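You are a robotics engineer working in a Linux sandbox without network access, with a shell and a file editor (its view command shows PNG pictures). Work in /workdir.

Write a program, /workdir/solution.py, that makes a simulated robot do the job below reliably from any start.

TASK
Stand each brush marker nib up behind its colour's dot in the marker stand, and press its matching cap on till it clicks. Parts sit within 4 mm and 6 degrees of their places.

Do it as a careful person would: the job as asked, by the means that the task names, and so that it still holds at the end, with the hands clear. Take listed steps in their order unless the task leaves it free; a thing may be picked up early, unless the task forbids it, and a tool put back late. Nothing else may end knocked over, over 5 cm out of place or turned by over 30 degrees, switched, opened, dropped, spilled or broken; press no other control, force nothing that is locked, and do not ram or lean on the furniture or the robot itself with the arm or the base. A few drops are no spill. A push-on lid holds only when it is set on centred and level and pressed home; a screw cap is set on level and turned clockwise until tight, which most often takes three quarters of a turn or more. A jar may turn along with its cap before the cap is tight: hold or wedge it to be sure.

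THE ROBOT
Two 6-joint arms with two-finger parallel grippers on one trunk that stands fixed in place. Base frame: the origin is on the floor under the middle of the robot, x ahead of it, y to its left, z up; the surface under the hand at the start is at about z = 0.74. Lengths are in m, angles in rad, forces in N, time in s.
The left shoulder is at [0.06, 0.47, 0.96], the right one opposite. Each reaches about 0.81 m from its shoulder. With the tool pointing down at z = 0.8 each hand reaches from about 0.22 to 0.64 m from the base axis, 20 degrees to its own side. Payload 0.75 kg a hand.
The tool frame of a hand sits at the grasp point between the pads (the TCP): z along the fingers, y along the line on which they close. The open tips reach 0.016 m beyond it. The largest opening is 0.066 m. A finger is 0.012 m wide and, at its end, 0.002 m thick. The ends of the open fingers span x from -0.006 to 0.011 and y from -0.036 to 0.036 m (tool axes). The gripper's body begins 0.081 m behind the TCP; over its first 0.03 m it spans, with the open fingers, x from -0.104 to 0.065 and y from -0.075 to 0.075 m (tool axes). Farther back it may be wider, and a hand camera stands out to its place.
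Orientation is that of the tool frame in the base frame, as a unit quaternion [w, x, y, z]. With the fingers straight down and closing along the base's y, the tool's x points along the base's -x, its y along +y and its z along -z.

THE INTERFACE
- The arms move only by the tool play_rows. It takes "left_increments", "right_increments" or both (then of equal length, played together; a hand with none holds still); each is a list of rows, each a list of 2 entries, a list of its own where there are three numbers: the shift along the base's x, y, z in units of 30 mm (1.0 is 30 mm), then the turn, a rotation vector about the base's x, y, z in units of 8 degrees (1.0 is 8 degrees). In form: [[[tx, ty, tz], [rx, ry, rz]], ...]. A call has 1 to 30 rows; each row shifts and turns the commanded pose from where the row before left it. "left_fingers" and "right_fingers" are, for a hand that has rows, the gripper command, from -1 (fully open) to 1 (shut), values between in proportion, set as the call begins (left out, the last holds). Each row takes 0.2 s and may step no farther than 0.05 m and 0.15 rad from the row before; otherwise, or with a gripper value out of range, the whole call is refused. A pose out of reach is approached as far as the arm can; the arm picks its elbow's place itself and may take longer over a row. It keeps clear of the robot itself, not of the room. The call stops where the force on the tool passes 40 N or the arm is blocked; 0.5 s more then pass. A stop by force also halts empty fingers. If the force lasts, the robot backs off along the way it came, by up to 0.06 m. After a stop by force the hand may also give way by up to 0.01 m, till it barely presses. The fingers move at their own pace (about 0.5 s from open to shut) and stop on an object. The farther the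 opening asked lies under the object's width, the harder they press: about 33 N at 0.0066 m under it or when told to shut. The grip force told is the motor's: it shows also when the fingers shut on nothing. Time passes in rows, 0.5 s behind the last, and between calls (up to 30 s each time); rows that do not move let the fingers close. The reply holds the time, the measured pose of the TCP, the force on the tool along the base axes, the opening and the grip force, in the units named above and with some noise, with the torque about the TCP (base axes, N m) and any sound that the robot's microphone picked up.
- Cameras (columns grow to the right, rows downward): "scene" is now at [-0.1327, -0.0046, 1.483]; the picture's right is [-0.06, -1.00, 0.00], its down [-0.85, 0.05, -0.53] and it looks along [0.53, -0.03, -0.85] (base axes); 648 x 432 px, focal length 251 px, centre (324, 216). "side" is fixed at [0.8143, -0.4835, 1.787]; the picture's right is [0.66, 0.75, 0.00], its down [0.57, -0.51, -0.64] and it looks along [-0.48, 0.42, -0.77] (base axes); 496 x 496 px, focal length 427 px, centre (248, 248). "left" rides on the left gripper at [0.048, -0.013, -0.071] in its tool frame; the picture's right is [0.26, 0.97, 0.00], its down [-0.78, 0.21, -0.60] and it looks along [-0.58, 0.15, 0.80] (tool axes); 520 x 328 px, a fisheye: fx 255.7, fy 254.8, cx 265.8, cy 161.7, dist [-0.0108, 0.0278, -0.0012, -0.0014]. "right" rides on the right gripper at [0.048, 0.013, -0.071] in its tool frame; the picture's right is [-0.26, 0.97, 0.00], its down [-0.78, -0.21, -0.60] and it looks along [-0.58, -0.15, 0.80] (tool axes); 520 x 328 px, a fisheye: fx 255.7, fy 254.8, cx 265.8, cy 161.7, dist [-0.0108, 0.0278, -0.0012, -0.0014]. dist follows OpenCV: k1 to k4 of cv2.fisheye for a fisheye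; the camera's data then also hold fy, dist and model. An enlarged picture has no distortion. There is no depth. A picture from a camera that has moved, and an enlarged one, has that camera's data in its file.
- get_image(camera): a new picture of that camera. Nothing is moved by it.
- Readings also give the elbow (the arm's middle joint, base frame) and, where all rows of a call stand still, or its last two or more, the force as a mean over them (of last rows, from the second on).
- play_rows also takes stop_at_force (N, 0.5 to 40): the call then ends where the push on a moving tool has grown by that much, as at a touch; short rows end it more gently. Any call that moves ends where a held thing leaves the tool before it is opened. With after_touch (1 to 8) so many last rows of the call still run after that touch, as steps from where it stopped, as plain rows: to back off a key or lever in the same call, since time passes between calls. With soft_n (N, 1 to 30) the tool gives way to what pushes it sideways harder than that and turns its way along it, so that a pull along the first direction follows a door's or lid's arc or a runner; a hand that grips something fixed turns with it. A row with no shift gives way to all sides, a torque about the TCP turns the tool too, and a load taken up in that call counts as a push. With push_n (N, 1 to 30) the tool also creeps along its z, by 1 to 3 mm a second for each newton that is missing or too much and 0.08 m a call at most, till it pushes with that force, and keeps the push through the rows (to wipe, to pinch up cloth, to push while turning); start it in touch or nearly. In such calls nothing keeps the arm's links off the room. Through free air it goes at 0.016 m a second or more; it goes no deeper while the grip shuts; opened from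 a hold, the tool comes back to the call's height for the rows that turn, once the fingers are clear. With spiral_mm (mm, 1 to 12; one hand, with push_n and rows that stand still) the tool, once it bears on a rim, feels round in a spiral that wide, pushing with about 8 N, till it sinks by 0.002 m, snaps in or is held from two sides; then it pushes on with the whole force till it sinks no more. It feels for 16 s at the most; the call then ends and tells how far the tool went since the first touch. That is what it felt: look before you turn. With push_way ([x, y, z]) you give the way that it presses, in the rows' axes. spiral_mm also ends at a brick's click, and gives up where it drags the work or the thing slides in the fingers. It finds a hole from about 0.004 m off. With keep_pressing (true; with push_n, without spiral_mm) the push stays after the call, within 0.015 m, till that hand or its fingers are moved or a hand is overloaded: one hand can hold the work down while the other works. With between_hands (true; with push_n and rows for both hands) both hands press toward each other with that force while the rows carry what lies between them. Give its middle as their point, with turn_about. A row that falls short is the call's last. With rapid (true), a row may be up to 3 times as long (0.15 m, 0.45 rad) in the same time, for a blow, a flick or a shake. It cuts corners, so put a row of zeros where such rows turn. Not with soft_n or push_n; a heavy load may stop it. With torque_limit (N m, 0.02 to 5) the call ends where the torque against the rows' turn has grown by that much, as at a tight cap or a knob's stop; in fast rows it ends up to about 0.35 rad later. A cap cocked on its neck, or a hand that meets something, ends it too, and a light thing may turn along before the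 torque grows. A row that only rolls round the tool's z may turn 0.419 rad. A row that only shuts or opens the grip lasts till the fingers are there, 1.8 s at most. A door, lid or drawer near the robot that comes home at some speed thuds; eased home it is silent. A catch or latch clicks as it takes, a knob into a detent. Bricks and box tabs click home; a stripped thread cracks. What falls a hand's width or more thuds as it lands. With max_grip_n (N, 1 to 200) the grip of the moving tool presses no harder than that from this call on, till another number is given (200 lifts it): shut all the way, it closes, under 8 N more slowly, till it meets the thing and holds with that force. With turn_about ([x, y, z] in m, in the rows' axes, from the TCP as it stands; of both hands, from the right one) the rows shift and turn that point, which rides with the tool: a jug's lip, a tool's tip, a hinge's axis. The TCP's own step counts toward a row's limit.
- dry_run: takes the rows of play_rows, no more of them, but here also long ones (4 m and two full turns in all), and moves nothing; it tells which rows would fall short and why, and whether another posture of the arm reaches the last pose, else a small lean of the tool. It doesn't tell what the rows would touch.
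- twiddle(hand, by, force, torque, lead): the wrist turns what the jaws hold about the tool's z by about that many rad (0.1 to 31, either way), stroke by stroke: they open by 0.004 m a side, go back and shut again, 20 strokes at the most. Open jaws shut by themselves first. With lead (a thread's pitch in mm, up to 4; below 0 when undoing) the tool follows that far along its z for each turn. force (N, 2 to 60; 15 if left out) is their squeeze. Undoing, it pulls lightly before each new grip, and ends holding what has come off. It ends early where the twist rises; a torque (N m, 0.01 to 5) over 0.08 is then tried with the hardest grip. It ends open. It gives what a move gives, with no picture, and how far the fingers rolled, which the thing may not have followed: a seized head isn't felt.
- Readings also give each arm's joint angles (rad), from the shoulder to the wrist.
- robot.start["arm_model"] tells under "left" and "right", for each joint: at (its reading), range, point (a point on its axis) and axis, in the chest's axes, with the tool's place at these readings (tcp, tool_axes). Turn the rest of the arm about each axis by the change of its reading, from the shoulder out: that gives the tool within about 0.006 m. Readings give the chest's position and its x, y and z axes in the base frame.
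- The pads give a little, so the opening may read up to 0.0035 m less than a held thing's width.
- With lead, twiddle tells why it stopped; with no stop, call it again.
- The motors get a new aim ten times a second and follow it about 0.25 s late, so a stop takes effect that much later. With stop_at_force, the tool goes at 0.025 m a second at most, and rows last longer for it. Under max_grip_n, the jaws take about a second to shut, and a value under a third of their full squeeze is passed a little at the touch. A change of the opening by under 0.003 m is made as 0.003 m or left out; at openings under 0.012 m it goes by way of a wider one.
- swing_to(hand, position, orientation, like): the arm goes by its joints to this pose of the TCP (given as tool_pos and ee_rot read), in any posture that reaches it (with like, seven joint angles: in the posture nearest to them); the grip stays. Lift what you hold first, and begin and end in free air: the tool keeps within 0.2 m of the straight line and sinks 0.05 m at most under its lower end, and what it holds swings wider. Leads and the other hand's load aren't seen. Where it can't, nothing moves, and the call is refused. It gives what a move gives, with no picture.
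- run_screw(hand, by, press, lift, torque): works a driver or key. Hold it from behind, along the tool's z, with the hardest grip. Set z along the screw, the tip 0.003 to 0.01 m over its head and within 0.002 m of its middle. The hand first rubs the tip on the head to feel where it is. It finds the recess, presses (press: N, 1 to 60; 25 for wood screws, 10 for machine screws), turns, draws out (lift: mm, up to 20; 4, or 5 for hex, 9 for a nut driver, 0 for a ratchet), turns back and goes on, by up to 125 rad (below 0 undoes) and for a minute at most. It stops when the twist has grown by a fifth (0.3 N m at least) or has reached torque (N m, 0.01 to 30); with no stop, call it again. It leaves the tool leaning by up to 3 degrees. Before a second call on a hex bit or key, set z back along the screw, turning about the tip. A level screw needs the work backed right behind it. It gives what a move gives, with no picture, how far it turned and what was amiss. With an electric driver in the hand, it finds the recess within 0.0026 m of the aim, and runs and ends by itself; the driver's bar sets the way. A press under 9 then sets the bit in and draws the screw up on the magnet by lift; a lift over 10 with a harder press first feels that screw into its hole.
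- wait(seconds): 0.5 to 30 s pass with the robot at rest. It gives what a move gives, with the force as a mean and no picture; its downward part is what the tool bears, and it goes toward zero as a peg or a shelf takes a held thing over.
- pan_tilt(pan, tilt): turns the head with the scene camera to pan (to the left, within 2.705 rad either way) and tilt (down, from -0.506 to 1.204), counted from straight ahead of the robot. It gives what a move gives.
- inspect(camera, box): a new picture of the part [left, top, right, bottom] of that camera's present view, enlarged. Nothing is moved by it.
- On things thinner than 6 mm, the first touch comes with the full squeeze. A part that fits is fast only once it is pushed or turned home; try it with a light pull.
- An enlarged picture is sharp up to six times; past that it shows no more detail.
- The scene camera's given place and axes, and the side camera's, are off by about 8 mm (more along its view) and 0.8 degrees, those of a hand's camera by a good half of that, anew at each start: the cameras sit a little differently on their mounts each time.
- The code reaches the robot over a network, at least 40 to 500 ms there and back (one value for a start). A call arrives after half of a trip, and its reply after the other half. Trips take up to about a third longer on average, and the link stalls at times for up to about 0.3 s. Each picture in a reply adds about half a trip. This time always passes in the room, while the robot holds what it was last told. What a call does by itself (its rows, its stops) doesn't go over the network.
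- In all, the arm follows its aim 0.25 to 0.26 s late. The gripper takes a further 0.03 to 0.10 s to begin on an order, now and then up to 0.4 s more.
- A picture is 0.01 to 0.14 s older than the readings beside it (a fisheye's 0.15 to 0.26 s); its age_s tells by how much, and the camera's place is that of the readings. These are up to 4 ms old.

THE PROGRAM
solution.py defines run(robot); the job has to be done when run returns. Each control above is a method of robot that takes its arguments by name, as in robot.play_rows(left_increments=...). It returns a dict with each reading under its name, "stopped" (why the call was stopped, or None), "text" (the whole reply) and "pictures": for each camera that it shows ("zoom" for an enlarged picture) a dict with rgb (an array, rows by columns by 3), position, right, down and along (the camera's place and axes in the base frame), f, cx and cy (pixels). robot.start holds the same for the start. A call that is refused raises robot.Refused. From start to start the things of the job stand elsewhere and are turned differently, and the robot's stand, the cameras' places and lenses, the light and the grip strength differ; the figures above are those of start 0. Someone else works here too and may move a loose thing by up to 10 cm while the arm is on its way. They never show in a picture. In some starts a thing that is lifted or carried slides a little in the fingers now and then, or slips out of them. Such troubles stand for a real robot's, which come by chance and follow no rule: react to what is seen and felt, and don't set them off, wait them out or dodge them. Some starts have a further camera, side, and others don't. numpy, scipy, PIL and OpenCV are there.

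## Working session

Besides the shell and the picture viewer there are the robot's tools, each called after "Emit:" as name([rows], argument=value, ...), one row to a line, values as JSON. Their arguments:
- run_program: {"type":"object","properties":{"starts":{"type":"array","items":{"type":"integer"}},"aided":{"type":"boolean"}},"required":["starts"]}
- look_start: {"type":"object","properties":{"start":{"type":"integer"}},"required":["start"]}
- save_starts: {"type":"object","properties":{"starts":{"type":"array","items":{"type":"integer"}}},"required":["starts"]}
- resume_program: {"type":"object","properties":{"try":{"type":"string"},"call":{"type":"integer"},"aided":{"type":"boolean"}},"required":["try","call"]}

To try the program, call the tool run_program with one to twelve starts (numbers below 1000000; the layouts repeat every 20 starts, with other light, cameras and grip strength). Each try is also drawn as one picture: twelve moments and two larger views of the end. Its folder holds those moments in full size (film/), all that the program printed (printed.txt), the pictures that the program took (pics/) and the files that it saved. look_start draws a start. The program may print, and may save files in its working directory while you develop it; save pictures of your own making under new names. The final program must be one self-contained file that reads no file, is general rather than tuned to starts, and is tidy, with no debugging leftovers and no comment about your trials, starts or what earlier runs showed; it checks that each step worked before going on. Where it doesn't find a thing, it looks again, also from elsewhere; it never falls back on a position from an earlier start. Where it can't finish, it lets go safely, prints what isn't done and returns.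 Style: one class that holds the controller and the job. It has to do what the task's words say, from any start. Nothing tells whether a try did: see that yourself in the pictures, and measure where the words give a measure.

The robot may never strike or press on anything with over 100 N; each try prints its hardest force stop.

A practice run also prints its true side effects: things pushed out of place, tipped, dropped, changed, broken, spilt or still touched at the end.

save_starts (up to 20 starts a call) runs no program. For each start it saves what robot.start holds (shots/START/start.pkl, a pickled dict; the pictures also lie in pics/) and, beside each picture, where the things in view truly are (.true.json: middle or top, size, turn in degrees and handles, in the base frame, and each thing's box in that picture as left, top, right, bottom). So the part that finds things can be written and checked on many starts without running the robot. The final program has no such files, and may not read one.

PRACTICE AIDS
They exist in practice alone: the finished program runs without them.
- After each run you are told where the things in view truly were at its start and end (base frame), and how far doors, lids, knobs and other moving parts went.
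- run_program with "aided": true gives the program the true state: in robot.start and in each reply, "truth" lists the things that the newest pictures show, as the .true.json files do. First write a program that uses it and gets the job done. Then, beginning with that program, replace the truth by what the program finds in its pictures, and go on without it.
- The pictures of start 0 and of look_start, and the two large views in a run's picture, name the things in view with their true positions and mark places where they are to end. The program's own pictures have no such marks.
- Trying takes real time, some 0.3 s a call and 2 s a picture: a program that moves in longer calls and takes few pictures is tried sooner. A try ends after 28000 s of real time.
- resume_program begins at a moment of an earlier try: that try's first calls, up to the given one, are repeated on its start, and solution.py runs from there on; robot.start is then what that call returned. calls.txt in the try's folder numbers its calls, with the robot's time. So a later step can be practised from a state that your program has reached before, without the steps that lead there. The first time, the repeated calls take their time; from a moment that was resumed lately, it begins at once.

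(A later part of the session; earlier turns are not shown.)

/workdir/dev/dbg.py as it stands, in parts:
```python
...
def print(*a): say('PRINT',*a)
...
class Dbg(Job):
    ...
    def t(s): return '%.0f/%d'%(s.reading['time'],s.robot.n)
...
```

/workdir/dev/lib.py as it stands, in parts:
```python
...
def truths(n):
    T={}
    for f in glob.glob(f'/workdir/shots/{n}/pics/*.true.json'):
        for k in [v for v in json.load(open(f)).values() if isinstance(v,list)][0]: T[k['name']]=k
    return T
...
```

```bash
cd /workdir && grep -E "PLAN|FAIL|END|TRAVEL|!|moved|evidence|CAL" runs/012_start0/log.txt | cut -c1-200; grep -E " m[0-9]+ .* cap" runs/012_start0/log.txt | cut -c1-170 | head -48
```

```text
125/60 CAL 1.1049319252617316 stand [472.9 -14.2 792.3] yaw -89
    evidence 3.1
125/64 PLAN yellow marker left lean 0 cam below s 92 cost 0.7 at [54.9 27.3 75.4]  cpu 0.2
    evidence 2.2
177/102 PLAN orange marker right lean 20 cam below s 92 cost 1.0 at [ 51.  -30.6  75.4]  cpu 0.2
    evidence 3.1
224/138 PLAN red marker left lean 12 cam above s 92 cost 1.3 at [44.  27.  75.4]  cpu 0.2
    evidence 4.6
282/176 PLAN pink marker right lean 20 cam below s 92 cost 0.8 at [ 39.8 -30.8  75.4]  cpu 0.2
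    evidence 0.0
    evidence 0.0
    evidence 1.0
    evidence 0.0
    evidence 1.0
    evidence 0.9
338/220 PLAN yellow cap right lean 28 cam above s 24 cost 2.7 at [ 33.1 -24.5  75.6]  cpu 0.2
368/241  stand moved 2.5
392/264   ! {'heard': 'snap'}
409/274  stand moved 2.5
    evidence 0.0
    evidence 0.0
    evidence 2.3
415/279 PLAN orange cap left lean 70 cam above s 24 cost 0.2 at [32.3 17.2 76.6]  cpu 0.2
458/310   ! {'heard': 'snap'}
    evidence 0.0
    evidence 0.0
    evidence 2.6
476/324 PLAN red cap right lean 54 cam above s 24 cost 0.4 at [ 33.7 -36.4  76.6]  cpu 0.3
517/355   ! {'heard': 'snap'}
    evidence 0.0
    evidence 0.0
    evidence 2.4
535/369 PLAN pink cap left lean 54 cam above s 24 cost 0.7 at [32.1 27.6 76.6]  cpu 0.3
576/399   ! {'heard': 'snap'}
    evidence 3.2
590/411 PLAN purple marker right lean 0 cam below s 92 cost 1.3 at [ 56.9 -29.7  75.4]  cpu 0.2
    evidence 4.0
649/454 PLAN blue marker left lean 20 cam below s 92 cost 2.5 at [38.9 27.7 75.4]  cpu 0.2
676/471  stand moved 3.2
709/499  stand moved 2.7
    evidence 4.1
709/502 PLAN teal marker right lean 12 cam below s 92 cost 0.7 at [ 45.7 -29.9  75.4]  cpu 0.2
    evidence 3.6
754/538 PLAN green marker left lean 0 cam below s 40 cost 3.3 at [49.7 28.  75.4] via [33.1  9.5 75.4] up 0 cpu 2.5
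    evidence 3.5
793/559 PLAN green marker right lean 12 cam below s 92 cost 0.7 at [34.   4.1 75.4]  cpu 0.1
    evidence 0.0
    evidence 0.0
    evidence 1.9
852/603 PLAN purple cap left lean 54 cam below s 24 cost 0.9 at [31.9 32.8 76.6]  cpu 0.3
903/638   ! {'heard': 'snap'}
    evidence 0.0
    evidence 0.0
    evidence 2.6
921/652 PLAN blue cap right lean 70 cam above s 24 cost 0.1 at [ 33.5 -31.2  76.6]  cpu 0.3
970/688   ! {'heard': 'snap'}
    evidence 0.0
    evidence 0.0
    evidence 2.0
990/702 PLAN teal cap left lean 70 cam below s 24 cost 1.7 at [32.2 22.4 76.6] via [34.3 -1.3 74.8] up 1 cpu 10.8
    evidence 0.0
    evidence 0.0
    evidence 2.7
1049/728 PLAN teal cap right lean 70 cam above s 24 cost 0.1 at [34.3 -1.3 76.6]  cpu 0.3
1071/741  stand moved 2.2
1076/744  stand moved 2.2
1106/776   ! {'heard': 'snap'}
    evidence 0.0
    evidence 0.0
    evidence 2.6
1124/790 PLAN green cap right lean 70 cam above s 24 cost 0.1 at [ 33.3 -20.8  76.6]  cpu 0.3
1167/822   ! {'heard': 'snap'}
1180/830 END [] real 1079 cpu 67
330/216  m25 examine yellow cap tilt 90.0 like [87] sh [79] err [0.1 0.4 1. ] 89
330/216  m26 right_way_round yellow cap d [0. 0. 0.] turn 0.1 tilt 90.0 like [87] sh [83] err [0.1 0.4 1. ] 89
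335/218  m27 examine yellow cap tilt 89.8 like [87 90] sh [93 93] err [0.4 1.  0.1] 89
335/218  m28 right_way_round yellow cap d [0. 0. 0.] turn 0.2 tilt 90.1 like [87] sh [84] err [0.1 0.4 1. ] 89
335/218  m29 right_way_round yellow cap d [0.2 1.2 0. ] turn 1.3 tilt 89.8 like [94] sh [95] err [ 0.3 -0.3  0.1] 89
338/220  m30 examine yellow cap tilt 90.3 like [87 92 92] sh [83 91 96] err [ 0.7 -0.2  0.4] 89
338/220  m31 right_way_round yellow cap d [0. 0. 0.] turn 0.2 tilt 90.1 like [87] sh [84] err [0.1 0.4 1. ] 89
338/220  m32 right_way_round yellow cap d [0.2 1.2 0. ] turn 1.3 tilt 89.8 like [94] sh [95] err [ 0.3 -0.3  0.1] 89
338/220  m33 right_way_round yellow cap d [0.5 1.  0. ] turn 1.4 tilt 90.1 like [95] sh [94] err [ 0.6 -0.2  0.2] 89
342/223  m34 pick yellow cap d [0.7 1.2 0. ] turn 1.3 tilt 90.3 like [94] sh [81] err [ 0.8 -0.2  0. ] 89
368/244  m35 check_hold yellow cap d [ 1.9 -0.4 -0.2] turn 0.9 tilt 1.6 like [26 63 68] sh [27 74 60] err [1.2 1.2 0.2] 2
375/255  m36 check_hold yellow cap d [ 0.7 -0.2  2.1] turn 0.4 tilt 0.4 like [24 65 55] sh [28 70 68] err [1.1 1.4 0.3] 1
409/273  m37 check_seat yellow cap d [-0.1  1.   0.9] turn 0.5 tilt 0.5 like [64 74 71] sh [72 77 67] err [ 1.2  0.2 -0. ] 0
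409/277  m38 examine orange cap tilt 0.0 like [82] sh [100] err [-0.8  0.5  0.5] 0
409/277  m39 right_way_round orange cap d [0.1 0.2 0. ] turn 0.3 tilt 0.3 like [82] sh [100] err [-0.7  0.3  0.5] 0
415/279  m40 examine orange cap tilt 0.5 like [83 92] sh [100 100] err [ 0.4  0.5 -0.9] 0
415/279  m41 right_way_round orange cap d [0.1 0.2 0. ] turn 0.4 tilt 0.4 like [82] sh [100] err [-0.7  0.3  0.5] 0
415/279  m42 right_way_round orange cap d [2.  0.2 0. ] turn 0.4 tilt 0.4 like [92] sh [100] err [ 1.1  0.  -0.2] 0
419/282  m43 pick orange cap d [ 1.5 -0.3  0. ] turn 0.0 tilt 0.0 like [11] sh [72] err [0.7 0.8 0.5] 0
441/296  m44 check_hold orange cap d [ 0.5  1.9 -0.2] turn 1.1 tilt 1.1 like [31 52 68] sh [35 29 51] err [-0.4  0.7 -0.8] 1
447/303  m45 check_hold orange cap d [0.3 1.4 0.1] turn 2.4 tilt 2.4 like [22 54 66] sh [30 32 51] err [-0.5  0.6 -0.2] 2
471/318  m46 check_seat orange cap d [-0.6 -0.3  1.6] turn 0.5 tilt 0.5 like [63 52 68] sh [72 53 45] err [-0.6  0.8 -0.6] 0
471/322  m47 examine red cap tilt 0.0 like [90] sh [100] err [ 0.6 -0.3  0.5] 0
471/322  m48 right_way_round red cap d [-0.  0.  0.] turn 0.2 tilt 0.2 like [90] sh [98] err [ 0.6 -0.4  0.5] 0
476/324  m49 examine red cap tilt 0.2 like [90 69] sh [100  79] err [ 1.  -0.9  0.2] 0
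476/324  m50 right_way_round red cap d [-0.  0.  0.] turn 0.2 tilt 0.2 like [90] sh [98] err [ 0.6 -0.3  0.5] 0
476/324  m51 right_way_round red cap d [-0.3  0.3  0. ] turn 0.4 tilt 0.4 like [69] sh [81] err [ 0.4 -0.6  0.4] 0
484/327  m52 pick red cap d [0.1 1.4 0. ] turn 0.0 tilt 0.0 like [69] sh [58] err [ 0.7 -1.7  0.3] 0
499/339  m53 check_hold red cap d [ 0.9 -0.8  1.7] turn 2.1 tilt 2.6 like [44 83  1] sh [38 55 32] err [0.  0.9 0.2] 1
505/347  m54 check_hold red cap d [0.7 0.4 0. ] turn 1.9 tilt 1.9 like [31 76  2] sh [35 41 46] err [0.5 0.3 0.5] 2
530/363  m55 check_seat red cap d [0.2 0.9 2. ] turn 0.6 tilt 0.6 like [66 50 79] sh [72 53 77] err [-0.1  0.1  0. ] 0
530/367  m56 examine pink cap tilt 0.0 like [92] sh [98] err [-0.3  0.3  0.5] 0
530/367  m57 right_way_round pink cap d [0. 0. 0.] turn 0.0 tilt 0.0 like [91] sh [95] err [-0.3  0.2  0.5] 0
535/369  m58 examine pink cap tilt 0.1 like [92 93] sh [ 98 100] err [ 0.5  0.8 -0.2] 0
535/369  m59 right_way_round pink cap d [0. 0. 0.] turn 0.0 tilt 0.0 like [91] sh [93] err [-0.3  0.2  0.5] 0
535/369  m60 right_way_round pink cap d [ 1.1 -0.7  0. ] turn 0.2 tilt 0.2 like [94] sh [100] err [ 0.7  0.6 -0.3] 0
542/372  m61 pick pink cap d [-0.6 -0.3  0. ] turn 0.0 tilt 0.0 like [65] sh [65] err [-0.9  0.6  0.7] 0
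557/383  m62 check_hold pink cap d [ 0.5  0.8 -0.2] turn 0.2 tilt 0.4 like [52 55 88] sh [37 41 51] err [0.4 0.5 0.4] 0
562/390  m63 check_hold pink cap d [0.1 0.5 1. ] turn 0.8 tilt 0.8 like [44 57 88] sh [28 39 51] err [-0.2  0.2  0.2] 0
590/407  m64 check_seat pink cap d [-0.2 -0.1  0.4] turn 0.1 tilt 0.1 like [65 50 76] sh [67 50 77] err [-0.1  0.  -0. ] 0
847/601  m92 examine purple cap tilt 0.0 like [87] sh [100] err [-0.5  0.2  0.5] 0
847/601  m93 right_way_round purple cap d [ 0. -0.  0.] turn 0.0 tilt 0.0 like [87] sh [100] err [-0.5  0.2  0.5] 0
852/603  m94 examine purple cap tilt 0.3 like [87 92] sh [100 100] err [ 0.5  1.  -0.3] 0
852/603  m95 right_way_round purple cap d [ 0. -0.  0.] turn 0.0 tilt 0.0 like [87] sh [100] err [-0.5  0.2  0.5] 0
852/603  m96 right_way_round purple cap d [ 1.4 -0.8  0. ] turn 0.1 tilt 0.1 like [93] sh [98] err [ 0.9  0.7 -0.3] 0
861/606  m97 pick purple cap d [-0.   0.8  0. ] turn 1.2 tilt 1.2 like [74] sh [62] err [-0.5 -0.3 -0.1] 0
879/618  m98 check_hold purple cap d [ 0.1 -0.6  0.6] turn 0.3 tilt 0.4 like [39 68 79] sh [47 46 56] err [0.4 0.2 0.1] 0
888/628  m99 check_hold purple cap d [0.4 0.2 0.3] turn 0.5 tilt 0.4 like [30 59 79] sh [42 42 51] err [ 0.1  0.3 -0.1] 0
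```

View /workdir/runs/012_start0/film.png

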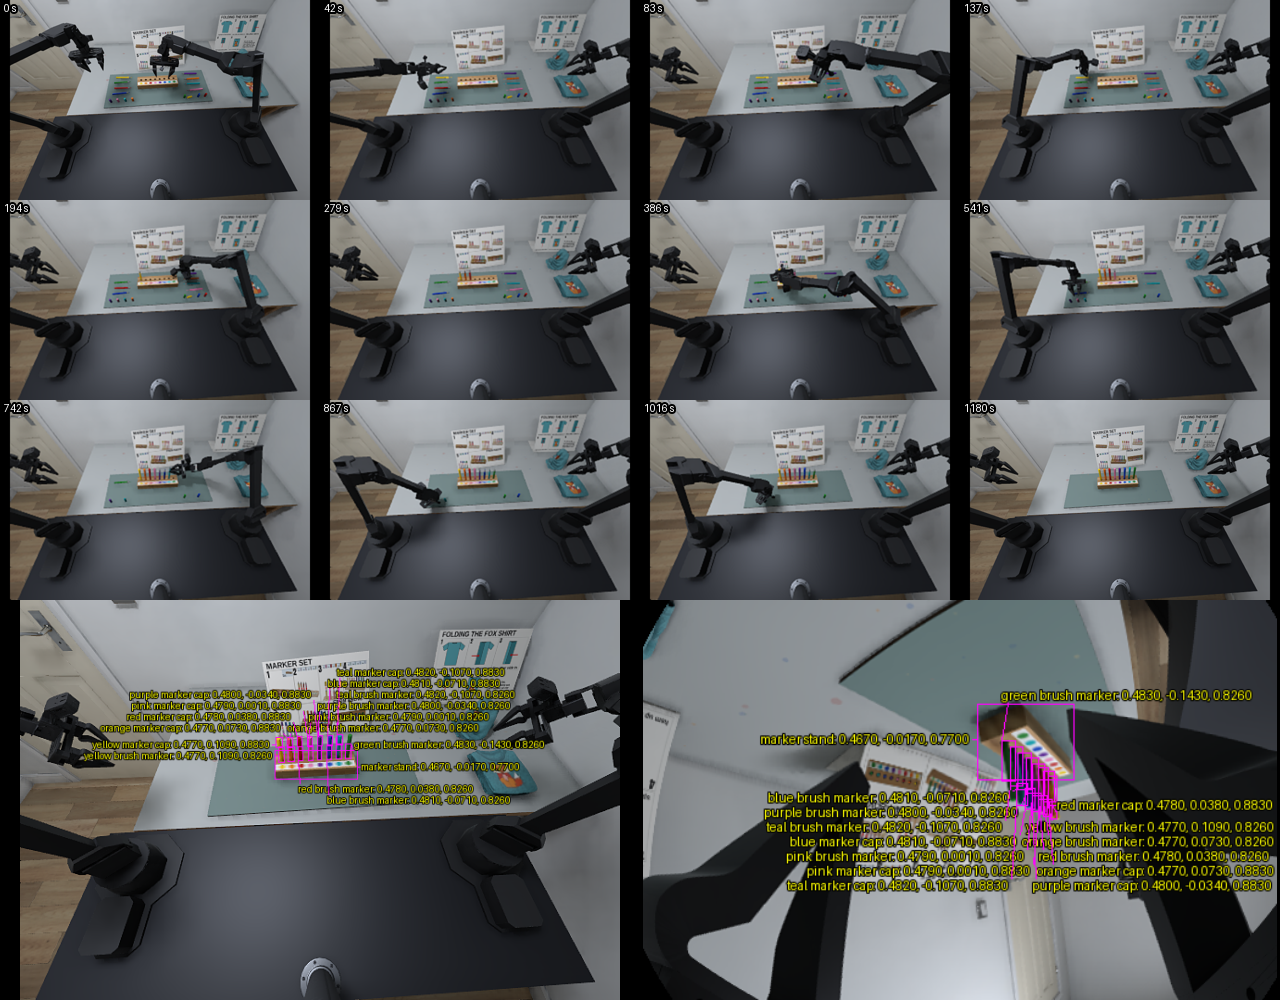

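```bash
cd /workdir && grep -E "lower|press|snap" runs/012_start0/log.txt | cut -c1-140 | sed -n '17,75p'; grep -E "settle" runs/012_start0/log.txt | awk '{print $NF}' | sort -n | uniq -c | tr '\n' ' '; ls runs/012_start0/pics | grep -c png; du -sh runs/012_start0; python3 - <<'E'
import sys; sys.path.insert(0,'/workdir/dev')
from lib import *
for n in range(20):
    T=truths(n); s=T['marker stand']; print(n,s['centre'][:2],s.get('yaw',s.get('turn')),sum(t['tilt']>45 for k,t in T.items() if 'cap' in k),max(t['centre'][0] for k,t in T.items() if 'brush' in k),end=' | ')
E
```

```text
380/256   lower [-0.1  0.5 22.9] F [-2.0, -3.3, 0.8] gap 0.014 33.4 true [482.9 110.8 904.3] 1 in hand [-2.6  1.2 14.2]
382/257   lower [-0.3  0.7 13.3] F [-0.4, -1.8, 0.9] gap 0.014 33.0 true [482.9 110.8 895.3] 0 in hand [-2.   1.6 14. ]
383/258   lower [ 0.1  1.2 10.6] F [-0.2, 1.5, 2.0] gap 0.014 33.2 true [482.9 111.8 892.3] 1 in hand [-2.3  0.9 14. ]
385/259   lower [0.3 1.3 5.4] F [0.9, 0.5, 2.1] gap 0.014 33.2 true [482.9 111.8 887.3] 1 in hand [-2.3  0.9 13.7]
386/260   press [-0.1  0.5  1.7] F [-1.5, -3.7, 5.8] gap 0.014 33.4 true [482.9 110.8 884.3] 1 in hand [-1.6  1.2 13.7]
387/261   press [-0.   0.8  2.4] F [-2.4, -5.6, 9.1] gap 0.014 33.0 true [482.9 111.8 884.3] 1 in hand [-2.1  0.5 14.1]
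389/262   press [0.2 1.4 2.6] F [-1.2, -2.6, 12.9] gap 0.014 33.2 true [482.9 111.8 883.3] 1 in hand [-3.3  1.  14.4]
390/263   press [-0.2  1.4  3. ] F [-1.4, -2.9, 15.0] gap 0.014 33.7 true [481.9 111.8 883.3] 1 in hand [-3.9  0.8 14. ]
392/264   ! {'heard': 'snap'}
392/264   press [-0.7  1.7  2.3] F [0.0, -1.5, 17.1] gap 0.014 33.0 true [481.9 112.8 882.3] 1 in hand [-3.9  0.2 14.8]
394/265   press [-0.6  1.8  1.1] F [1.3, 4.9, -0.1] gap 0.014 32.8 true [481.9 111.8 883.3] 0 in hand [-2.1  1.2 13.4]
449/304   lower [ 0.8  0.3 19.1] F [5.7, -5.2, 0.4] gap 0.0135 33.0 true [482.9  74.8 900.3] 4 in hand [-2.2  0.4 13.2]
452/305   lower [0.9 1.6 8.6] F [-1.3, 2.1, 1.0] gap 0.0135 33.1 true [483.9  76.8 891.3] 3 in hand [-2.3 -0.6 11.6]
453/306   lower [ 0.8 -0.2  7.9] F [0.7, 0.0, 1.3] gap 0.0135 33.6 true [483.9  74.8 889.3] 4 in hand [-2.5 -0.7 12.9]
455/307   lower [ 1.2 -0.8  1.3] F [0.7, -0.4, 4.2] gap 0.0135 33.0 true [483.9  73.8 884.3] 4 in hand [-1.5 -0.3 11.7]
456/308   press [0.9 0.3 0.9] F [-1.7, 0.6, 7.1] gap 0.0135 32.8 true [482.9  74.8 884.3] 4 in hand [-1.3  0.4 11.3]
457/309   press [1.3 0.1 1. ] F [-2.1, 1.2, 9.9] gap 0.0135 32.9 true [483.9  74.8 883.3] 3 in hand [-1.9 -0.3 12.2]
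458/310   ! {'heard': 'snap'}
458/310   press [1.8 0.5 0.6] F [-3.0, 2.2, 13.5] gap 0.0135 32.8 true [483.9  74.8 882.3] 2 in hand [-1.8  0.2 12.9]
460/311   press [ 2.5  1.4 -0.4] F [0.5, -1.2, 1.9] gap 0.0135 32.4 true [484.9  75.8 883.3] 2 in hand [-1.1  0.  11. ]
508/348   lower [-0.7 -0.3 22.9] F [-5.7, -7.1, -0.1] gap 0.0143 32.9 true [481.9  39.8 903.3] 0 in hand [-3.1  0.6 10.7]
510/349   lower [ 0.5  0.1 14. ] F [0.2, 1.7, 1.9] gap 0.0143 33.0 true [482.9  39.8 894.3] 0 in hand [-3.4  0.5 10.6]
511/350   lower [ 0.3 -0.4  7.9] F [0.9, 0.7, 1.5] gap 0.0143 33.0 true [482.9  39.8 889.3] 0 in hand [-2.4  0.6  9.9]
512/351   lower [ 0.2 -0.6  3. ] F [0.9, 1.3, 2.4] gap 0.0143 33.3 true [482.9  39.8 884.3] 1 in hand [-2.2  0.7 10.2]
514/352   press [-1.   0.   3.9] F [-3.3, -3.6, 5.9] gap 0.0143 33.4 true [481.9  39.8 884.3] 0 in hand [-3.2  0.9 10.6]
515/353   press [-1.4 -0.   3.4] F [-0.8, -2.0, 8.8] gap 0.0143 33.5 true [481.9  40.8 883.3] 0 in hand [-2.7  1.2 11.6]
516/354   press [-1.5 -0.1  2.7] F [-0.6, 0.0, 11.3] gap 0.0143 33.0 true [481.9  40.8 883.3] 0 in hand [-2.3  1.3 11.1]
517/355   ! {'heard': 'snap'}
517/355   press [-0.7  0.4  1.9] F [-1.1, -1.3, 15.0] gap 0.0143 33.1 true [482.9  40.8 882.3] 0 in hand [-2.7  1.5 10.9]
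519/356   press [0.6 0.8 1.6] F [4.5, 4.0, 0.9] gap 0.0143 33.4 true [483.9  40.8 883.3] 0 in hand [-2.3  1.3  9.7]
566/391   lower [ 2.2 -1.1 21.4] F [0.8, 0.1, 1.5] gap 0.0143 32.8 true [486.9   1.8 903.3] 1 in hand [-2.  -0.2 12.4]
567/392   lower [ 1.8 -0.  13.2] F [1.2, -0.6, 1.8] gap 0.0143 32.9 true [486.9   2.8 894.3] 1 in hand [-2.4 -0.6 13.1]
569/393   lower [ 2.3 -0.4  7. ] F [1.0, 0.2, 0.7] gap 0.0143 32.8 true [486.9   2.8 888.3] 1 in hand [-2.6 -0.1 12.7]
570/394   lower [ 2.2 -0.4  1.6] F [0.7, -1.1, 1.8] gap 0.0143 33.7 true [486.9   2.8 884.3] 1 in hand [-1.7 -0.3 11.6]
571/395   press [ 1.6 -1.2  1.1] F [1.8, -0.9, 6.8] gap 0.0143 32.9 true [486.9   1.8 884.3] 2 in hand [-1.3 -0.9 11.4]
573/396   press [ 1.8 -1.6  1.1] F [1.4, 0.1, 10.0] gap 0.0143 33.2 true [486.9   1.8 883.3] 2 in hand [-2.1 -0.6 12. ]
574/397   press [ 2.1 -0.5  1.1] F [0.3, -0.3, 13.1] gap 0.0143 33.0 true [486.9   2.8 883.3] 2 in hand [-2.1 -0.4 12. ]
575/398   press [ 1.3 -0.6  1.1] F [0.8, -0.9, 15.0] gap 0.0143 33.0 true [485.9   2.8 883.3] 1 in hand [-2.1 -0.2 11.9]
576/399   ! {'heard': 'snap'}
576/399   press [0.7 0.1 0.6] F [-1.5, 0.5, 18.4] gap 0.0143 32.6 true [485.9   2.8 882.3] 1 in hand [-1.9 -0.7 12.7]
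578/400   press [0.3 0.8 0.3] F [-0.9, 1.2, 0.5] gap 0.0143 32.5 true [484.9   3.8 883.3] 0 in hand [-1.4 -0.1 11.5]
629/439   lower [ 0.8  1.9 30.5] F [-1.0, -4.0, 2.0] gap 0.013 33.3 true [484.9 -31.2 856.3] 0 in hand [28.3 -1.1 10.6]
630/440   lower [ 0.4  0.4 21.3] F [-1.4, -2.3, 2.4] gap 0.013 32.8 true [484.9 -32.2 849.3] 0 in hand [26.2 -0.8 11.1]
632/441   lower [ 1.   0.7 14.4] F [-1.8, -3.9, 2.2] gap 0.013 32.9 true [484.9 -32.2 841.3] 0 in hand [27.2 -0.9 10.5]
634/442   lower [1.2 1.5 5.4] F [-0.9, -3.5, 1.9] gap 0.013 33.3 true [485.9 -31.2 832.3] 1 in hand [27.2 -0.9 11.4]
688/487   lower [ 2.7  0.4 32.5] F [-2.5, 6.2, 1.5] gap 0.013 33.5 true [487.9 -66.2 859.3] 1 in hand [25.  -0.6 20.3]
690/488   lower [ 0.7 -0.2 23.2] F [-0.5, -0.5, 1.8] gap 0.013 33.2 true [486.9 -67.2 850.3] 1 in hand [24.5 -1.  20.9]
692/489   lower [-0.2 -0.  12.5] F [-0.9, 1.2, 1.3] gap 0.013 32.7 true [485.9 -67.2 839.3] 0 in hand [24.9 -1.  20.7]
693/490   lower [ 0.9 -0.9  8.2] F [-2.8, 5.8, 2.5] gap 0.013 32.6 true [486.9 -67.2 834.3] 0 in hand [25.5 -0.3 21. ]
740/524   lower [ 0.3  1.  29.7] F [-1.9, -0.4, 3.0] gap 0.013 33.1 true [ 487.9 -104.2  856.3] 1 in hand [26.8 -0.1 16.1]
742/525   lower [-0.8  0.5 20.5] F [-2.9, -0.6, 1.6] gap 0.013 33.9 true [ 486.9 -104.2  847.3] 1 in hand [26.5 -0.2 16.4]
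743/526   lower [-1.1  1.  11.7] F [-3.8, -1.4, 2.2] gap 0.013 33.1 true [ 485.9 -104.2  837.3] 1 in hand [27.8  0.3 15.9]
745/527   lower [-0.8  1.4  4.6] F [-2.7, -1.6, 2.4] gap 0.013 32.7 true [ 486.9 -104.2  829.3] 1 in hand [28.8 -0.4 15.6]
834/587   lower [ 0.2  0.5 28. ] F [-4.9, 0.4, 1.6] gap 0.013 32.5 true [ 487.9 -140.2  854.3] 0 in hand [26.9  0.3 18.3]
835/588   lower [-0.1  0.7 21.7] F [1.7, 0.7, 2.0] gap 0.013 33.5 true [ 487.9 -140.2  848.3] 1 in hand [26.7 -0.2 17.9]
837/589   lower [-0.2  0.2 12.8] F [-3.6, -1.1, 0.9] gap 0.013 33.0 true [ 487.9 -140.2  839.3] 1 in hand [26.7 -0.2 18.5]
838/590   lower [-0.3  0.3  4.6] F [-3.6, -0.8, 1.1] gap 0.013 33.4 true [ 487.9 -140.2  831.3] 0 in hand [26.6 -0.1 18.4]
891/629   lower [ 0.2 -0.5 21.8] F [3.3, -2.3, 1.7] gap 0.0143 32.7 true [485.9 -32.2 904.3] 1 in hand [ 5.9  0.7 12. ]
893/630   lower [ 0.3 -1.7 14.9] F [-0.6, 0.5, 1.8] gap 0.0143 32.3 true [485.9 -33.2 897.3] 0 in hand [ 6.1  0.5 12. ]
      4 1s       9 2s      11 3s      12 4s       8 5s       4 6s       2 7s       5 8s       1 9s       1 10s 343
129M	runs/012_start0
0 [0.467, -0.017] -89.0 1 0.562 | 1 [0.52, -0.031] 13.0 2 0.608 | 2 [0.403, 0.006] 123.0 3 0.511 | 3 [0.408, 0.004] -107.0 2 0.507 | 4 [0.462, 0.001] -89.0 4 0.555 | 5 [0.54, 0.004] -3.0 1 0.647 | 6 [0.495, 0.033] 38.0 2 0.597 | 7 [0.516, -0.046] -88.0 1 0.612 | 8 [0.42, -0.106] -4.0 4 0.506 | 9 [0.464, -0.068] 9.0 5 0.551 | 10 [0.516, 0.066] -91.0 4 0.601 | 11 [0.564, -0.059] -91.0 2 0.65 | 12 [0.417, -0.055] 7.0 1 0.506 | 13 [0.466, -0.024] -60.0 3 0.56 | 14 [0.451, -0.035] -180.0 1 0.548 | 15 [0.566, 0.031] -91.0 3 0.654 | 16 [0.453, 0.075] 29.0 3 0.561 | 17 [0.514, 0.0] -92.0 3 0.603 | 18 [0.507, -0.014] -89.0 2 0.598 | 19 [0.568, 0.0] -90.0 2 0.656 | 
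```

Emit:
run_program(starts=[5,19,2,9], aided=true)

```text
start 5: the program ran to its end; ended at 1048 s after 734 calls; force stops 0; side effects: none; picture: runs/013_start5/film.png
truly, at the start (base frame, m): marker stand middle [0.54, 0.004, 0.77], turned -3.0 degrees; yellow brush marker middle [0.634, 0.324, 0.754], turned 99.0 degrees; orange brush marker middle [0.587, -0.227, 0.754], turned 79.0 degrees; red brush marker middle [0.525, 0.323, 0.754], turned 99.0 degrees; pink brush marker middle [0.475, -0.228, 0.754], turned 81.0 degrees; purple brush marker middle [0.647, -0.218, 0.754], turned 74.0 degrees; blue brush marker middle [0.476, 0.33, 0.754], turned 104.0 degrees; teal brush marker middle [0.535, -0.219, 0.754], turned 75.0 degrees; green brush marker middle [0.583, 0.332, 0.754], turned 102.0 degrees; yellow marker cap middle [0.413, -0.191, 0.765], turned 91.0 degrees; orange marker cap middle [0.408, 0.241, 0.765], turned 91.0 degrees; red marker cap middle [0.414, -0.295, 0.765], turned 91.0 degrees; pink marker cap middle [0.417, 0.334, 0.756], turned 74.0 degrees; purple marker cap middle [0.406, 0.397, 0.765], turned 91.0 degrees; blue marker cap middle [0.413, -0.243, 0.765], turned 91.0 degrees; teal marker cap middle [0.408, 0.293, 0.765], turned 91.0 degrees
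truly, at the end (base frame, m): marker stand middle [0.54, 0.004, 0.77], turned -3.0 degrees; yellow brush marker middle [0.415, 0.023, 0.826], turned -129.0 degrees; orange brush marker middle [0.451, 0.021, 0.826], turned -78.0 degrees; red brush marker middle [0.487, 0.019, 0.826], turned -96.0 degrees; pink brush marker middle [0.523, 0.017, 0.826], turned -93.0 degrees; purple brush marker middle [0.558, 0.015, 0.826], turned -170.0 degrees; blue brush marker middle [0.595, 0.013, 0.826], turned -73.0 degrees; teal brush marker middle [0.63, 0.011, 0.826], turned -117.0 degrees; green brush marker middle [0.583, 0.332, 0.754], turned 100.0 degrees; yellow marker cap middle [0.415, 0.023, 0.883], turned -167.0 degrees; orange marker cap middle [0.451, 0.021, 0.883], turned 33.0 degrees; red marker cap middle [0.487, 0.019, 0.883], turned -19.0 degrees; pink marker cap middle [0.523, 0.017, 0.883], turned 104.0 degrees; purple marker cap middle [0.406, 0.397, 0.765], turned 91.0 degrees; blue marker cap middle [0.413, -0.243, 0.765], turned 91.0 degrees; teal marker cap middle [0.408, 0.293, 0.765], turned 91.0 degrees

start 19: the program ran to its end; ended at 803 s after 402 calls; force stops 0; side effects: none; picture: runs/013_start19/film.png
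truly, at the start (base frame, m): marker stand middle [0.568, 0.0, 0.77], turned -90.0 degrees; yellow brush marker middle [0.65, 0.271, 0.754], turned 111.0 degrees; orange brush marker middle [0.597, -0.279, 0.754], turned 68.0 degrees; red brush marker middle [0.541, 0.271, 0.754], turned 111.0 degrees; pink brush marker middle [0.485, -0.279, 0.754], turned 69.0 degrees; purple brush marker middle [0.656, -0.271, 0.754], turned 64.0 degrees; blue brush marker middle [0.491, 0.279, 0.754], turned 116.0 degrees; teal brush marker middle [0.545, -0.271, 0.754], turned 65.0 degrees; green brush marker middle [0.599, 0.279, 0.754], turned 114.0 degrees; yellow marker cap middle [0.423, -0.242, 0.765], turned 90.0 degrees; orange marker cap middle [0.423, 0.19, 0.765], turned 90.0 degrees; red marker cap middle [0.423, -0.346, 0.765], turned 90.0 degrees; pink marker cap middle [0.441, 0.285, 0.756], turned 170.0 degrees; purple marker cap middle [0.423, 0.346, 0.765], turned 90.0 degrees; blue marker cap middle [0.423, -0.294, 0.765], turned 90.0 degrees; teal marker cap middle [0.44, 0.23, 0.756], turned -161.0 degrees
truly, at the end (base frame, m): marker stand middle [0.568, 0.0, 0.77], turned -90.0 degrees; yellow brush marker middle [0.58, 0.127, 0.826], turned -96.0 degrees; orange brush marker middle [0.58, 0.09, 0.826], turned -110.0 degrees; red brush marker middle [0.58, 0.054, 0.826], turned -4.0 degrees; pink brush marker middle [0.58, 0.018, 0.826], turned -152.0 degrees; purple brush marker middle [0.656, -0.271, 0.754], turned 64.0 degrees; blue brush marker middle [0.491, 0.279, 0.754], turned 117.0 degrees; teal brush marker middle [0.545, -0.271, 0.754], turned 65.0 degrees; green brush marker middle [0.599, 0.279, 0.754], turned 115.0 degrees; yellow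 marker cap middle [0.58, 0.127, 0.883], turned -147.0 degrees; orange marker cap middle [0.416, 0.418, 0.748], turned 0.0 degrees; red marker cap middle [0.423, -0.346, 0.765], turned 90.0 degrees; pink marker cap middle [0.441, 0.283, 0.756], turned -99.0 degrees; purple marker cap middle [0.422, 0.35, 0.765], turned 70.0 degrees; blue marker cap middle [0.423, -0.294, 0.765], turned 90.0 degrees; teal marker cap middle [0.439, 0.232, 0.756], turned 108.0 degrees

start 2: the program ran to its end; ended at 1177 s after 844 calls; force stops 0; side effects: none; picture: runs/013_start2/film.png
truly, at the start (base frame, m): marker stand middle [0.403, 0.006, 0.77], turned 123.0 degrees; yellow brush marker middle [0.497, 0.281, 0.754], turned 100.0 degrees; orange brush marker middle [0.452, -0.27, 0.754], turned 80.0 degrees; red brush marker middle [0.388, 0.279, 0.754], turned 101.0 degrees; pink brush marker middle [0.34, -0.272, 0.754], turned 82.0 degrees; purple brush marker middle [0.511, -0.261, 0.754], turned 76.0 degrees; blue brush marker middle [0.339, 0.287, 0.754], turned 105.0 degrees; teal brush marker middle [0.4, -0.263, 0.754], turned 77.0 degrees; green brush marker middle [0.447, 0.288, 0.754], turned 103.0 degrees; yellow marker cap middle [0.278, -0.235, 0.765], turned 91.0 degrees; orange marker cap middle [0.272, 0.197, 0.765], turned 91.0 degrees; red marker cap middle [0.294, -0.337, 0.756], turned 132.0 degrees; pink marker cap middle [0.282, 0.319, 0.756], turned -73.0 degrees; purple marker cap middle [0.27, 0.353, 0.765], turned 91.0 degrees; blue marker cap middle [0.278, -0.287, 0.765], turned 91.0 degrees; teal marker cap middle [0.288, 0.264, 0.756], turned 155.0 degrees
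truly, at the end (base frame, m): marker stand middle [0.404, 0.006, 0.77], turned 123.0 degrees; yellow brush marker middle [0.462, -0.106, 0.826], turned -76.0 degrees; orange brush marker middle [0.443, -0.076, 0.826], turned 160.0 degrees; red brush marker middle [0.423, -0.045, 0.826], turned -77.0 degrees; pink brush marker middle [0.404, -0.015, 0.826], turned 173.0 degrees; purple brush marker middle [0.384, 0.014, 0.826], turned -178.0 degrees; blue brush marker middle [0.364, 0.045, 0.826], turned -109.0 degrees; teal brush marker middle [0.344, 0.074, 0.826], turned -151.0 degrees; green brush marker middle [0.325, 0.105, 0.826], turned -94.0 degrees; yellow marker cap middle [0.462, -0.106, 0.883], turned -76.0 degrees; orange marker cap middle [0.443, -0.076, 0.883], turned 147.0 degrees; red marker cap middle [0.423, -0.045, 0.883], turned 177.0 degrees; pink marker cap middle [0.404, -0.015, 0.883], turned 121.0 degrees; purple marker cap middle [0.384, 0.015, 0.883], turned -166.0 degrees; blue marker cap middle [0.364, 0.045, 0.883], turned -9.0 degrees; teal marker cap middle [0.344, 0.074, 0.883], turned 25.0 degrees

start 9: the program ran to its end; ended at 1055 s after 827 calls; force stops 0; side effects: none; picture: runs/013_start9/film.png
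truly, at the start (base frame, m): marker stand middle [0.464, -0.068, 0.77], turned 9.0 degrees; yellow brush marker middle [0.551, 0.181, 0.754], turned 109.0 degrees; orange brush marker middle [0.491, -0.368, 0.754], turned 69.0 degrees; red brush marker middle [0.442, 0.183, 0.754], turned 110.0 degrees; pink brush marker middle [0.379, -0.367, 0.754], turned 71.0 degrees; purple brush marker middle [0.551, -0.361, 0.754], turned 66.0 degrees; blue brush marker middle [0.393, 0.191, 0.754], turned 114.0 degrees; teal brush marker middle [0.439, -0.36, 0.754], turned 67.0 degrees; green brush marker middle [0.501, 0.19, 0.754], turned 113.0 degrees; yellow marker cap middle [0.318, -0.329, 0.765], turned 89.0 degrees; orange marker cap middle [0.31, 0.101, 0.756], turned -14.0 degrees; red marker cap middle [0.309, -0.448, 0.756], turned 28.0 degrees; pink marker cap middle [0.325, 0.207, 0.765], turned 89.0 degrees; purple marker cap middle [0.319, 0.243, 0.756], turned 146.0 degrees; blue marker cap middle [0.324, -0.365, 0.756], turned 49.0 degrees; teal marker cap middle [0.314, 0.174, 0.756], turned 70.0 degrees
truly, at the end (base frame, m): marker stand middle [0.464, -0.068, 0.77], turned 9.0 degrees; yellow brush marker middle [0.338, -0.075, 0.826], turned -98.0 degrees; orange brush marker middle [0.374, -0.07, 0.826], turned -74.0 degrees; red brush marker middle [0.409, -0.064, 0.826], turned -90.0 degrees; pink brush marker middle [0.445, -0.059, 0.826], turned -75.0 degrees; purple brush marker middle [0.48, -0.053, 0.826], turned -77.0 degrees; blue brush marker middle [0.516, -0.047, 0.826], turned -84.0 degrees; teal brush marker middle [0.551, -0.042, 0.826], turned -89.0 degrees; green brush marker middle [0.587, -0.036, 0.826], turned -69.0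 degrees; yellow marker cap middle [0.338, -0.075, 0.883], turned -16.0 degrees; orange marker cap middle [0.374, -0.07, 0.883], turned 73.0 degrees; red marker cap middle [0.409, -0.064, 0.883], turned -93.0 degrees; pink marker cap middle [0.445, -0.059, 0.883], turned -80.0 degrees; purple marker cap middle [0.48, -0.053, 0.883], turned 105.0 degrees; blue marker cap middle [0.516, -0.047, 0.883], turned -116.0 degrees; teal marker cap middle [0.551, -0.042, 0.883], turned 82.0 degrees
```

```bash
cd /workdir; cat > dev/sum.sh <<'E'
#!/bin/bash
for d in /workdir/runs/$1*; do echo "== $d  snaps $(grep -c snap $d/log.txt) staged $(grep -c ' via ' $d/log.txt)"; grep -E "FAIL|END|TRAVEL|  ! |CAL|Error|cost ([4-9]|[1-9][0-9])\.|moved ([4-9]|[1-9][0-9]+)\." $d/log.txt | grep -v "{'heard': 'snap'}" | sed "s/'advance', 'advance', //; s/ (the readings are from after the stop)//" | cut -c1-${2:-190}; done
E
chmod +x dev/sum.sh; dev/sum.sh 013
```

```text
== /workdir/runs/013_start19  snaps 1 staged 1
133/59 CAL 1.0640464017397084 stand [570.7  -1.  792.6] yaw -90
133/63 PLAN yellow marker left lean 0 cam below s 92 cost 4.0 at [65.5 28.3 75.5]  cpu 0.1
734/374 FAIL orange cap it is not to be seen in the fingers ['put_cap_on', 'line_up', 'check_hold']
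758/379  TRAVEL off left [ 125.4 -214.6   51.3 -244.   279.5   -9.9]
790/392  TRAVEL off left [  63.4 -108.9   26.2 -168.2   71.2  -38.3]
793/394  TRAVEL off left [  63.6 -108.8   26.8 -167.7   69.3  -38.5]
802/402  TRAVEL off left [  63.5 -105.9   30.9 -160.2  -24.1   87.3]
802/402 FAIL orange cap 'NoneType' object has no attribute 'frame' ['examine', '<genexpr>', 'right_way_round', 'right_way_round', 'across_sight']
AttributeError: 'NoneType' object has no attribute 'frame'
802/402 END [('purple marker', 'loose'), ('blue marker', 'loose'), ('teal marker', 'loose'), ('green marker', 'loose'), ('orange cap', 'loose'), ('red cap', 'loose'), ('pink cap', 'loose'), 
== /workdir/runs/013_start2  snaps 8 staged 0
136/61 CAL 0.9298936688562325 stand [403.7   6.7 793.5] yaw 123
175/91  stand moved 4.0
1177/844 END [] real 1343 cpu 55
== /workdir/runs/013_start5  snaps 6 staged 1
122/59 CAL 0.8148728845252929 stand [540.2   2.4 793.3] yaw -3
634/451 PLAN purple marker right lean -14 cam above s 40 cost 7.0 at [ 64.7 -23.3  75.5] via [ 45.7 -16.2  75.5] up 0 cpu 1.4
787/559 FAIL purple marker it does not go into its hole ['stand_marker']
918/653 PLAN teal marker right lean 12 cam above s 92 cost 6.3 at [ 53.6 -23.4  75.5]  cpu 1.9
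988/699 FAIL green marker neither hand can get at it ['plan', 'plan']
1000/706 FAIL green marker neither hand can get at it ['plan', 'plan']
1012/713 FAIL green marker neither hand can get at it ['plan', 'plan']
1024/720 FAIL green marker neither hand can get at it ['plan', 'plan']
1036/727 FAIL green marker neither hand can get at it ['plan', 'plan']
1048/734 FAIL green marker neither hand can get at it ['plan', 'plan']
    raise RuntimeError('neither hand can get at it')
RuntimeError: neither hand can get at it
    except Exception as e: say(s.t(),'FAIL',name,e,[x.name for x in traceback.extract_tb(e.__traceback__)][2:]); s.snap('fail'); s.fails=getattr(s,'fails',0)+1; assert s.fails<MAXFAIL; raise
AssertionError
1048/734 END [('green marker', 'loose'), ('purple cap', 'loose'), ('blue cap', 'loose'), ('teal cap', 'loose'), ('green cap', 'loose')] real 1206 cpu 69
== /workdir/runs/013_start9  snaps 8 staged 0
130/61 CAL 1.0699103457055474 stand [459.9 -67.3 792.6] yaw 9
366/254  stand moved 4.9
388/278  stand moved 4.6
392/286  stand moved 4.9
406/303  stand moved 4.6
412/314  stand moved 4.6
441/344  stand moved 4.8
1054/827 END [] real 1267 cpu 54
```

```bash
cd /workdir && grep -n "ADV orange cap" runs/013_start19/log.txt | head -1; sed -n '/ADV orange cap/,$p' runs/013_start19/log.txt | grep -v -E "right_way|evidence" | cut -c1-200 | head -50; sed -n '370,382p' runs/013_start19/calls.txt | cut -c1-250; grep -E "check_hold|PLAN" runs/013_start19/log.txt | cut -c1-170 | head -22
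```

```text
130:627/333 ADV orange cap loose
627/333 ADV orange cap loose
627/337  m45 examine orange cap tilt 0.0 like [88] sh [100] err [0.6 0.4 0.5] 0
636/339  m47 examine orange cap tilt 0.2 like [88 92] sh [100 100] err [1.4 1.4 0.2] 0
636/339 PLAN orange cap left lean 54 cam below s 24 cost 0.8 at [42.6 18.9 76.6]  cpu 0.2
642/342  m50 pick orange cap d [ 0.3 -1.6 -0. ] turn 0.2 tilt 0.2 like [93] sh [100] err [ 0.8  1.2 -0.9] 0
646/344  settle [-0.8  0.3 -0.8] 4s
650/346  settle [ 0.4 -0.9 -0.2] 5s
655/348   lift [428.1 193.2 814.5] F [2.8, -1.8, -3.0] gap 0.014 32.5 true [426.7 190.  800.6] 0 in hand [ 5.3 -0.9 13.3]
663/355  m51 check_hold orange cap d [ 1.3  1.3 -0.9] turn 13.3 tilt 13.3 like [71 79 32] sh [51 54 25] err [-2.5  0.2  0.2] 0
734/370  settle [-373.4  256.2 -122.6] 71s
734/374  m52 check_hold orange cap d [ 0.4 -0.4  1.6] turn 3.9 tilt 14.0 like [10  4  0] sh [15  5  0] err [-0.2  0.7  1.5] 23
734/374 FAIL orange cap it is not to be seen in the fingers ['advance', 'advance', 'put_cap_on', 'line_up', 'check_hold']
PRINT orange cap: it is not to be seen in the fingers
752/378   lift [337.5 130.3 884.2] F [-0.1, -0.3, -1.9] gap 0.014 33.1 true [338.7 125.  872.6] 19 in hand [ 5.8 -1.2 11.4]
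758/379  TRAVEL off left [ 125.4 -214.6   51.3 -244.   279.5   -9.9]
778/386  settle [-1.6 -0.   1. ] 21s
783/389  settle [-1.1  1.2  1.1] 4s
790/392  TRAVEL off left [  63.4 -108.9   26.2 -168.2   71.2  -38.3]
793/394  TRAVEL off left [  63.6 -108.8   26.8 -167.7   69.3  -38.5]
793/397  m53 check_seat orange cap d [0. 0. 0.] turn 0.0 tilt 0.0 like [0 0 0] sh [0 0 0] err [ 164.3 -328.5  134. ] 90
793/397 ADV orange cap loose
793/401  m54 examine orange cap tilt 90.0 like [72] sh [79] err [-5.  -5.1  8. ] 90
802/402  TRAVEL off left [  63.5 -105.9   30.9 -160.2  -24.1   87.3]
802/402  m56 examine orange cap tilt 111.3 like [85] sh [95] err [-4.5 -1.1  7.5] 90
Traceback (most recent call last):
  File "solution.py", line 1406, in run
    try: j.work()
         ~~~~~~^^
  File "solution.py", line 1337, in work
    if not self.attempt(thing.name, lambda: self.advance(thing)):
           ~~~~~~~~~~~~^^^^^^^^^^^^^^^^^^^^^^^^^^^^^^^^^^^^^^^^^
  File "solution.py", line 1403, in attempt
    return super().attempt(name,f)
           ~~~~~~~~~~~~~~~^^^^^^^^
  File "solution.py", line 1323, in attempt
    step()
    ~~~~^^
  File "solution.py", line 1401, in f
    try: step()
         ~~~~^^
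  File "solution.py", line 1337, in <lambda>
    if not self.attempt(thing.name, lambda: self.advance(thing)):
                                            ~~~~~~~~~~~~^^^^^^^
  File "solution.py", line 1376, in advance
    say(s.t(),'ADV',thing.name,thing.state); super().advance(thing); say(s.t(),'  ->',thing.name,thing.state)
                                             ~~~~~~~~~~~~~~~^^^^^^^
  File "solution.py", line 1298, in advance
    self.examine(thing)
    ~~~~~~~~~~~~^^^^^^^
  File "solution.py", line 1039, in examine
370 734.4 s play_rows
371 734.9 s inspect
372 735.6 s inspect
373 736.3 s inspect
374 737.0 s inspect
375 739.0 s play_rows
376 740.6 s play_rows
377 747.5 s play_rows
378 751.7 s play_rows
379 757.7 s play_rows
380 759.5 s play_rows
381 760.6 s play_rows
382 765.8 s play_rows
133/63 PLAN yellow marker left lean 0 cam below s 92 cost 4.0 at [65.5 28.3 75.5]  cpu 0.1
177/83  m4 check_hold yellow marker d [-2.8  2.2  0.1] turn 0.4 tilt 0.7 like [63 60 71] sh [73 58 71] err [0.2 1.4 0.3] 0
183/89  m5 check_hold yellow marker d [-1.1 -0.4 -1. ] turn 0.2 tilt 0.1 like [63 58 69] sh [61 56 73] err [ 0.1  2.1 -1.3] 0
195/99  m6 check_hold yellow marker d [0.7 0.5 0.6] turn 0.0 tilt 0.5 like [64 57 69] sh [61 55 74] err [-0.1  1.8 -0.9] 0
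220/114 PLAN orange marker right lean 12 cam below s 92 cost 3.5 at [ 60.  -29.4  75.5]  cpu 0.1
256/130  m11 check_hold orange marker d [-1.  -0.2 -1.7] turn 0.6 tilt 0.6 like [11 87 55] sh [24 76 58] err [0.6 0.5 0.7] 1
264/138  m12 check_hold orange marker d [-0.2  0.6  0.6] turn 0.1 tilt 0.3 like [12 82 49] sh [22 79 56] err [-0.1  0.1  0.3] 0
294/154 PLAN red marker left lean 12 cam above s 92 cost 1.5 at [54.5 28.4 75.5]  cpu 0.1
338/172  m17 check_hold red marker d [ 0.6  1.4 -1.3] turn 0.6 tilt 0.7 like [14 77 86] sh [18 52 59] err [1.1 0.6 0.5] 0
346/180  m18 check_hold red marker d [-0.2 -0.9  1.6] turn 0.3 tilt 0.4 like [15 78 86] sh [26 48 70] err [ 0.6  0.1 -0.6] 1
356/188  m19 check_hold red marker d [ 1.7  0.9 -0.1] turn 0.7 tilt 0.6 like [13 75 86] sh [25 47 62] err [ 1.7  0.5 -0.9] 0
365/196  m20 check_hold red marker d [-1.4  1.  -1.5] turn 0.4 tilt 0.4 like [15 76 84] sh [26 41 63] err [ 0.7 -0.  -0.4] 1
369/201  m21 check_hold red marker d [ 2.  -1.1  2. ] turn 0.4 tilt 0.4 like [14 75 85] sh [25 42 67] err [ 1.3  1.  -0.8] 1
380/211  m22 check_hold red marker d [-1.9  0.7 -1.8] turn 0.4 tilt 0.2 like [14 77 86] sh [23 40 63] err [ 1.8  0.8 -0.6] 1
411/227 PLAN pink marker right lean 12 cam below s 92 cost 1.1 at [ 48.8 -29.3  75.5]  cpu 0.1
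445/242  m27 check_hold pink marker d [-0.1  1.7 -0.4] turn 1.0 tilt 1.0 like [12 84 47] sh [13 64 47] err [0.3 0.5 0.9] 1
456/251  m28 check_hold pink marker d [0.1 0.1 0. ] turn 0.1 tilt 0.2 like [ 9 79 43] sh [16 60 53] err [-0.4  0.9 -1.1] 0
495/269 PLAN yellow cap right lean 45 cam below s 24 cost 1.7 at [ 42.5 -24.3  76.6] via [41.5  0.1 74.9] up 1 cpu 9.4
557/291 PLAN yellow cap left lean 45 cam below s 24 cost 0.1 at [41.2  0.2 76.6]  cpu 0.2
581/306  m42 check_hold yellow cap d [-1.5 -2.1 -0.7] turn 0.5 tilt 0.3 like [61 84 78] sh [59 58 51] err [0.7 0.1 0.3] 0
595/317  m43 check_hold yellow cap d [-0.5 -0.7  1.5] turn 0.4 tilt 0.4 like [55 85 78] sh [61 58 55] err [ 0.8  0.2 -0.7] 0
636/339 PLAN orange cap left lean 54 cam below s 24 cost 0.8 at [42.6 18.9 76.6]  cpu 0.2
```

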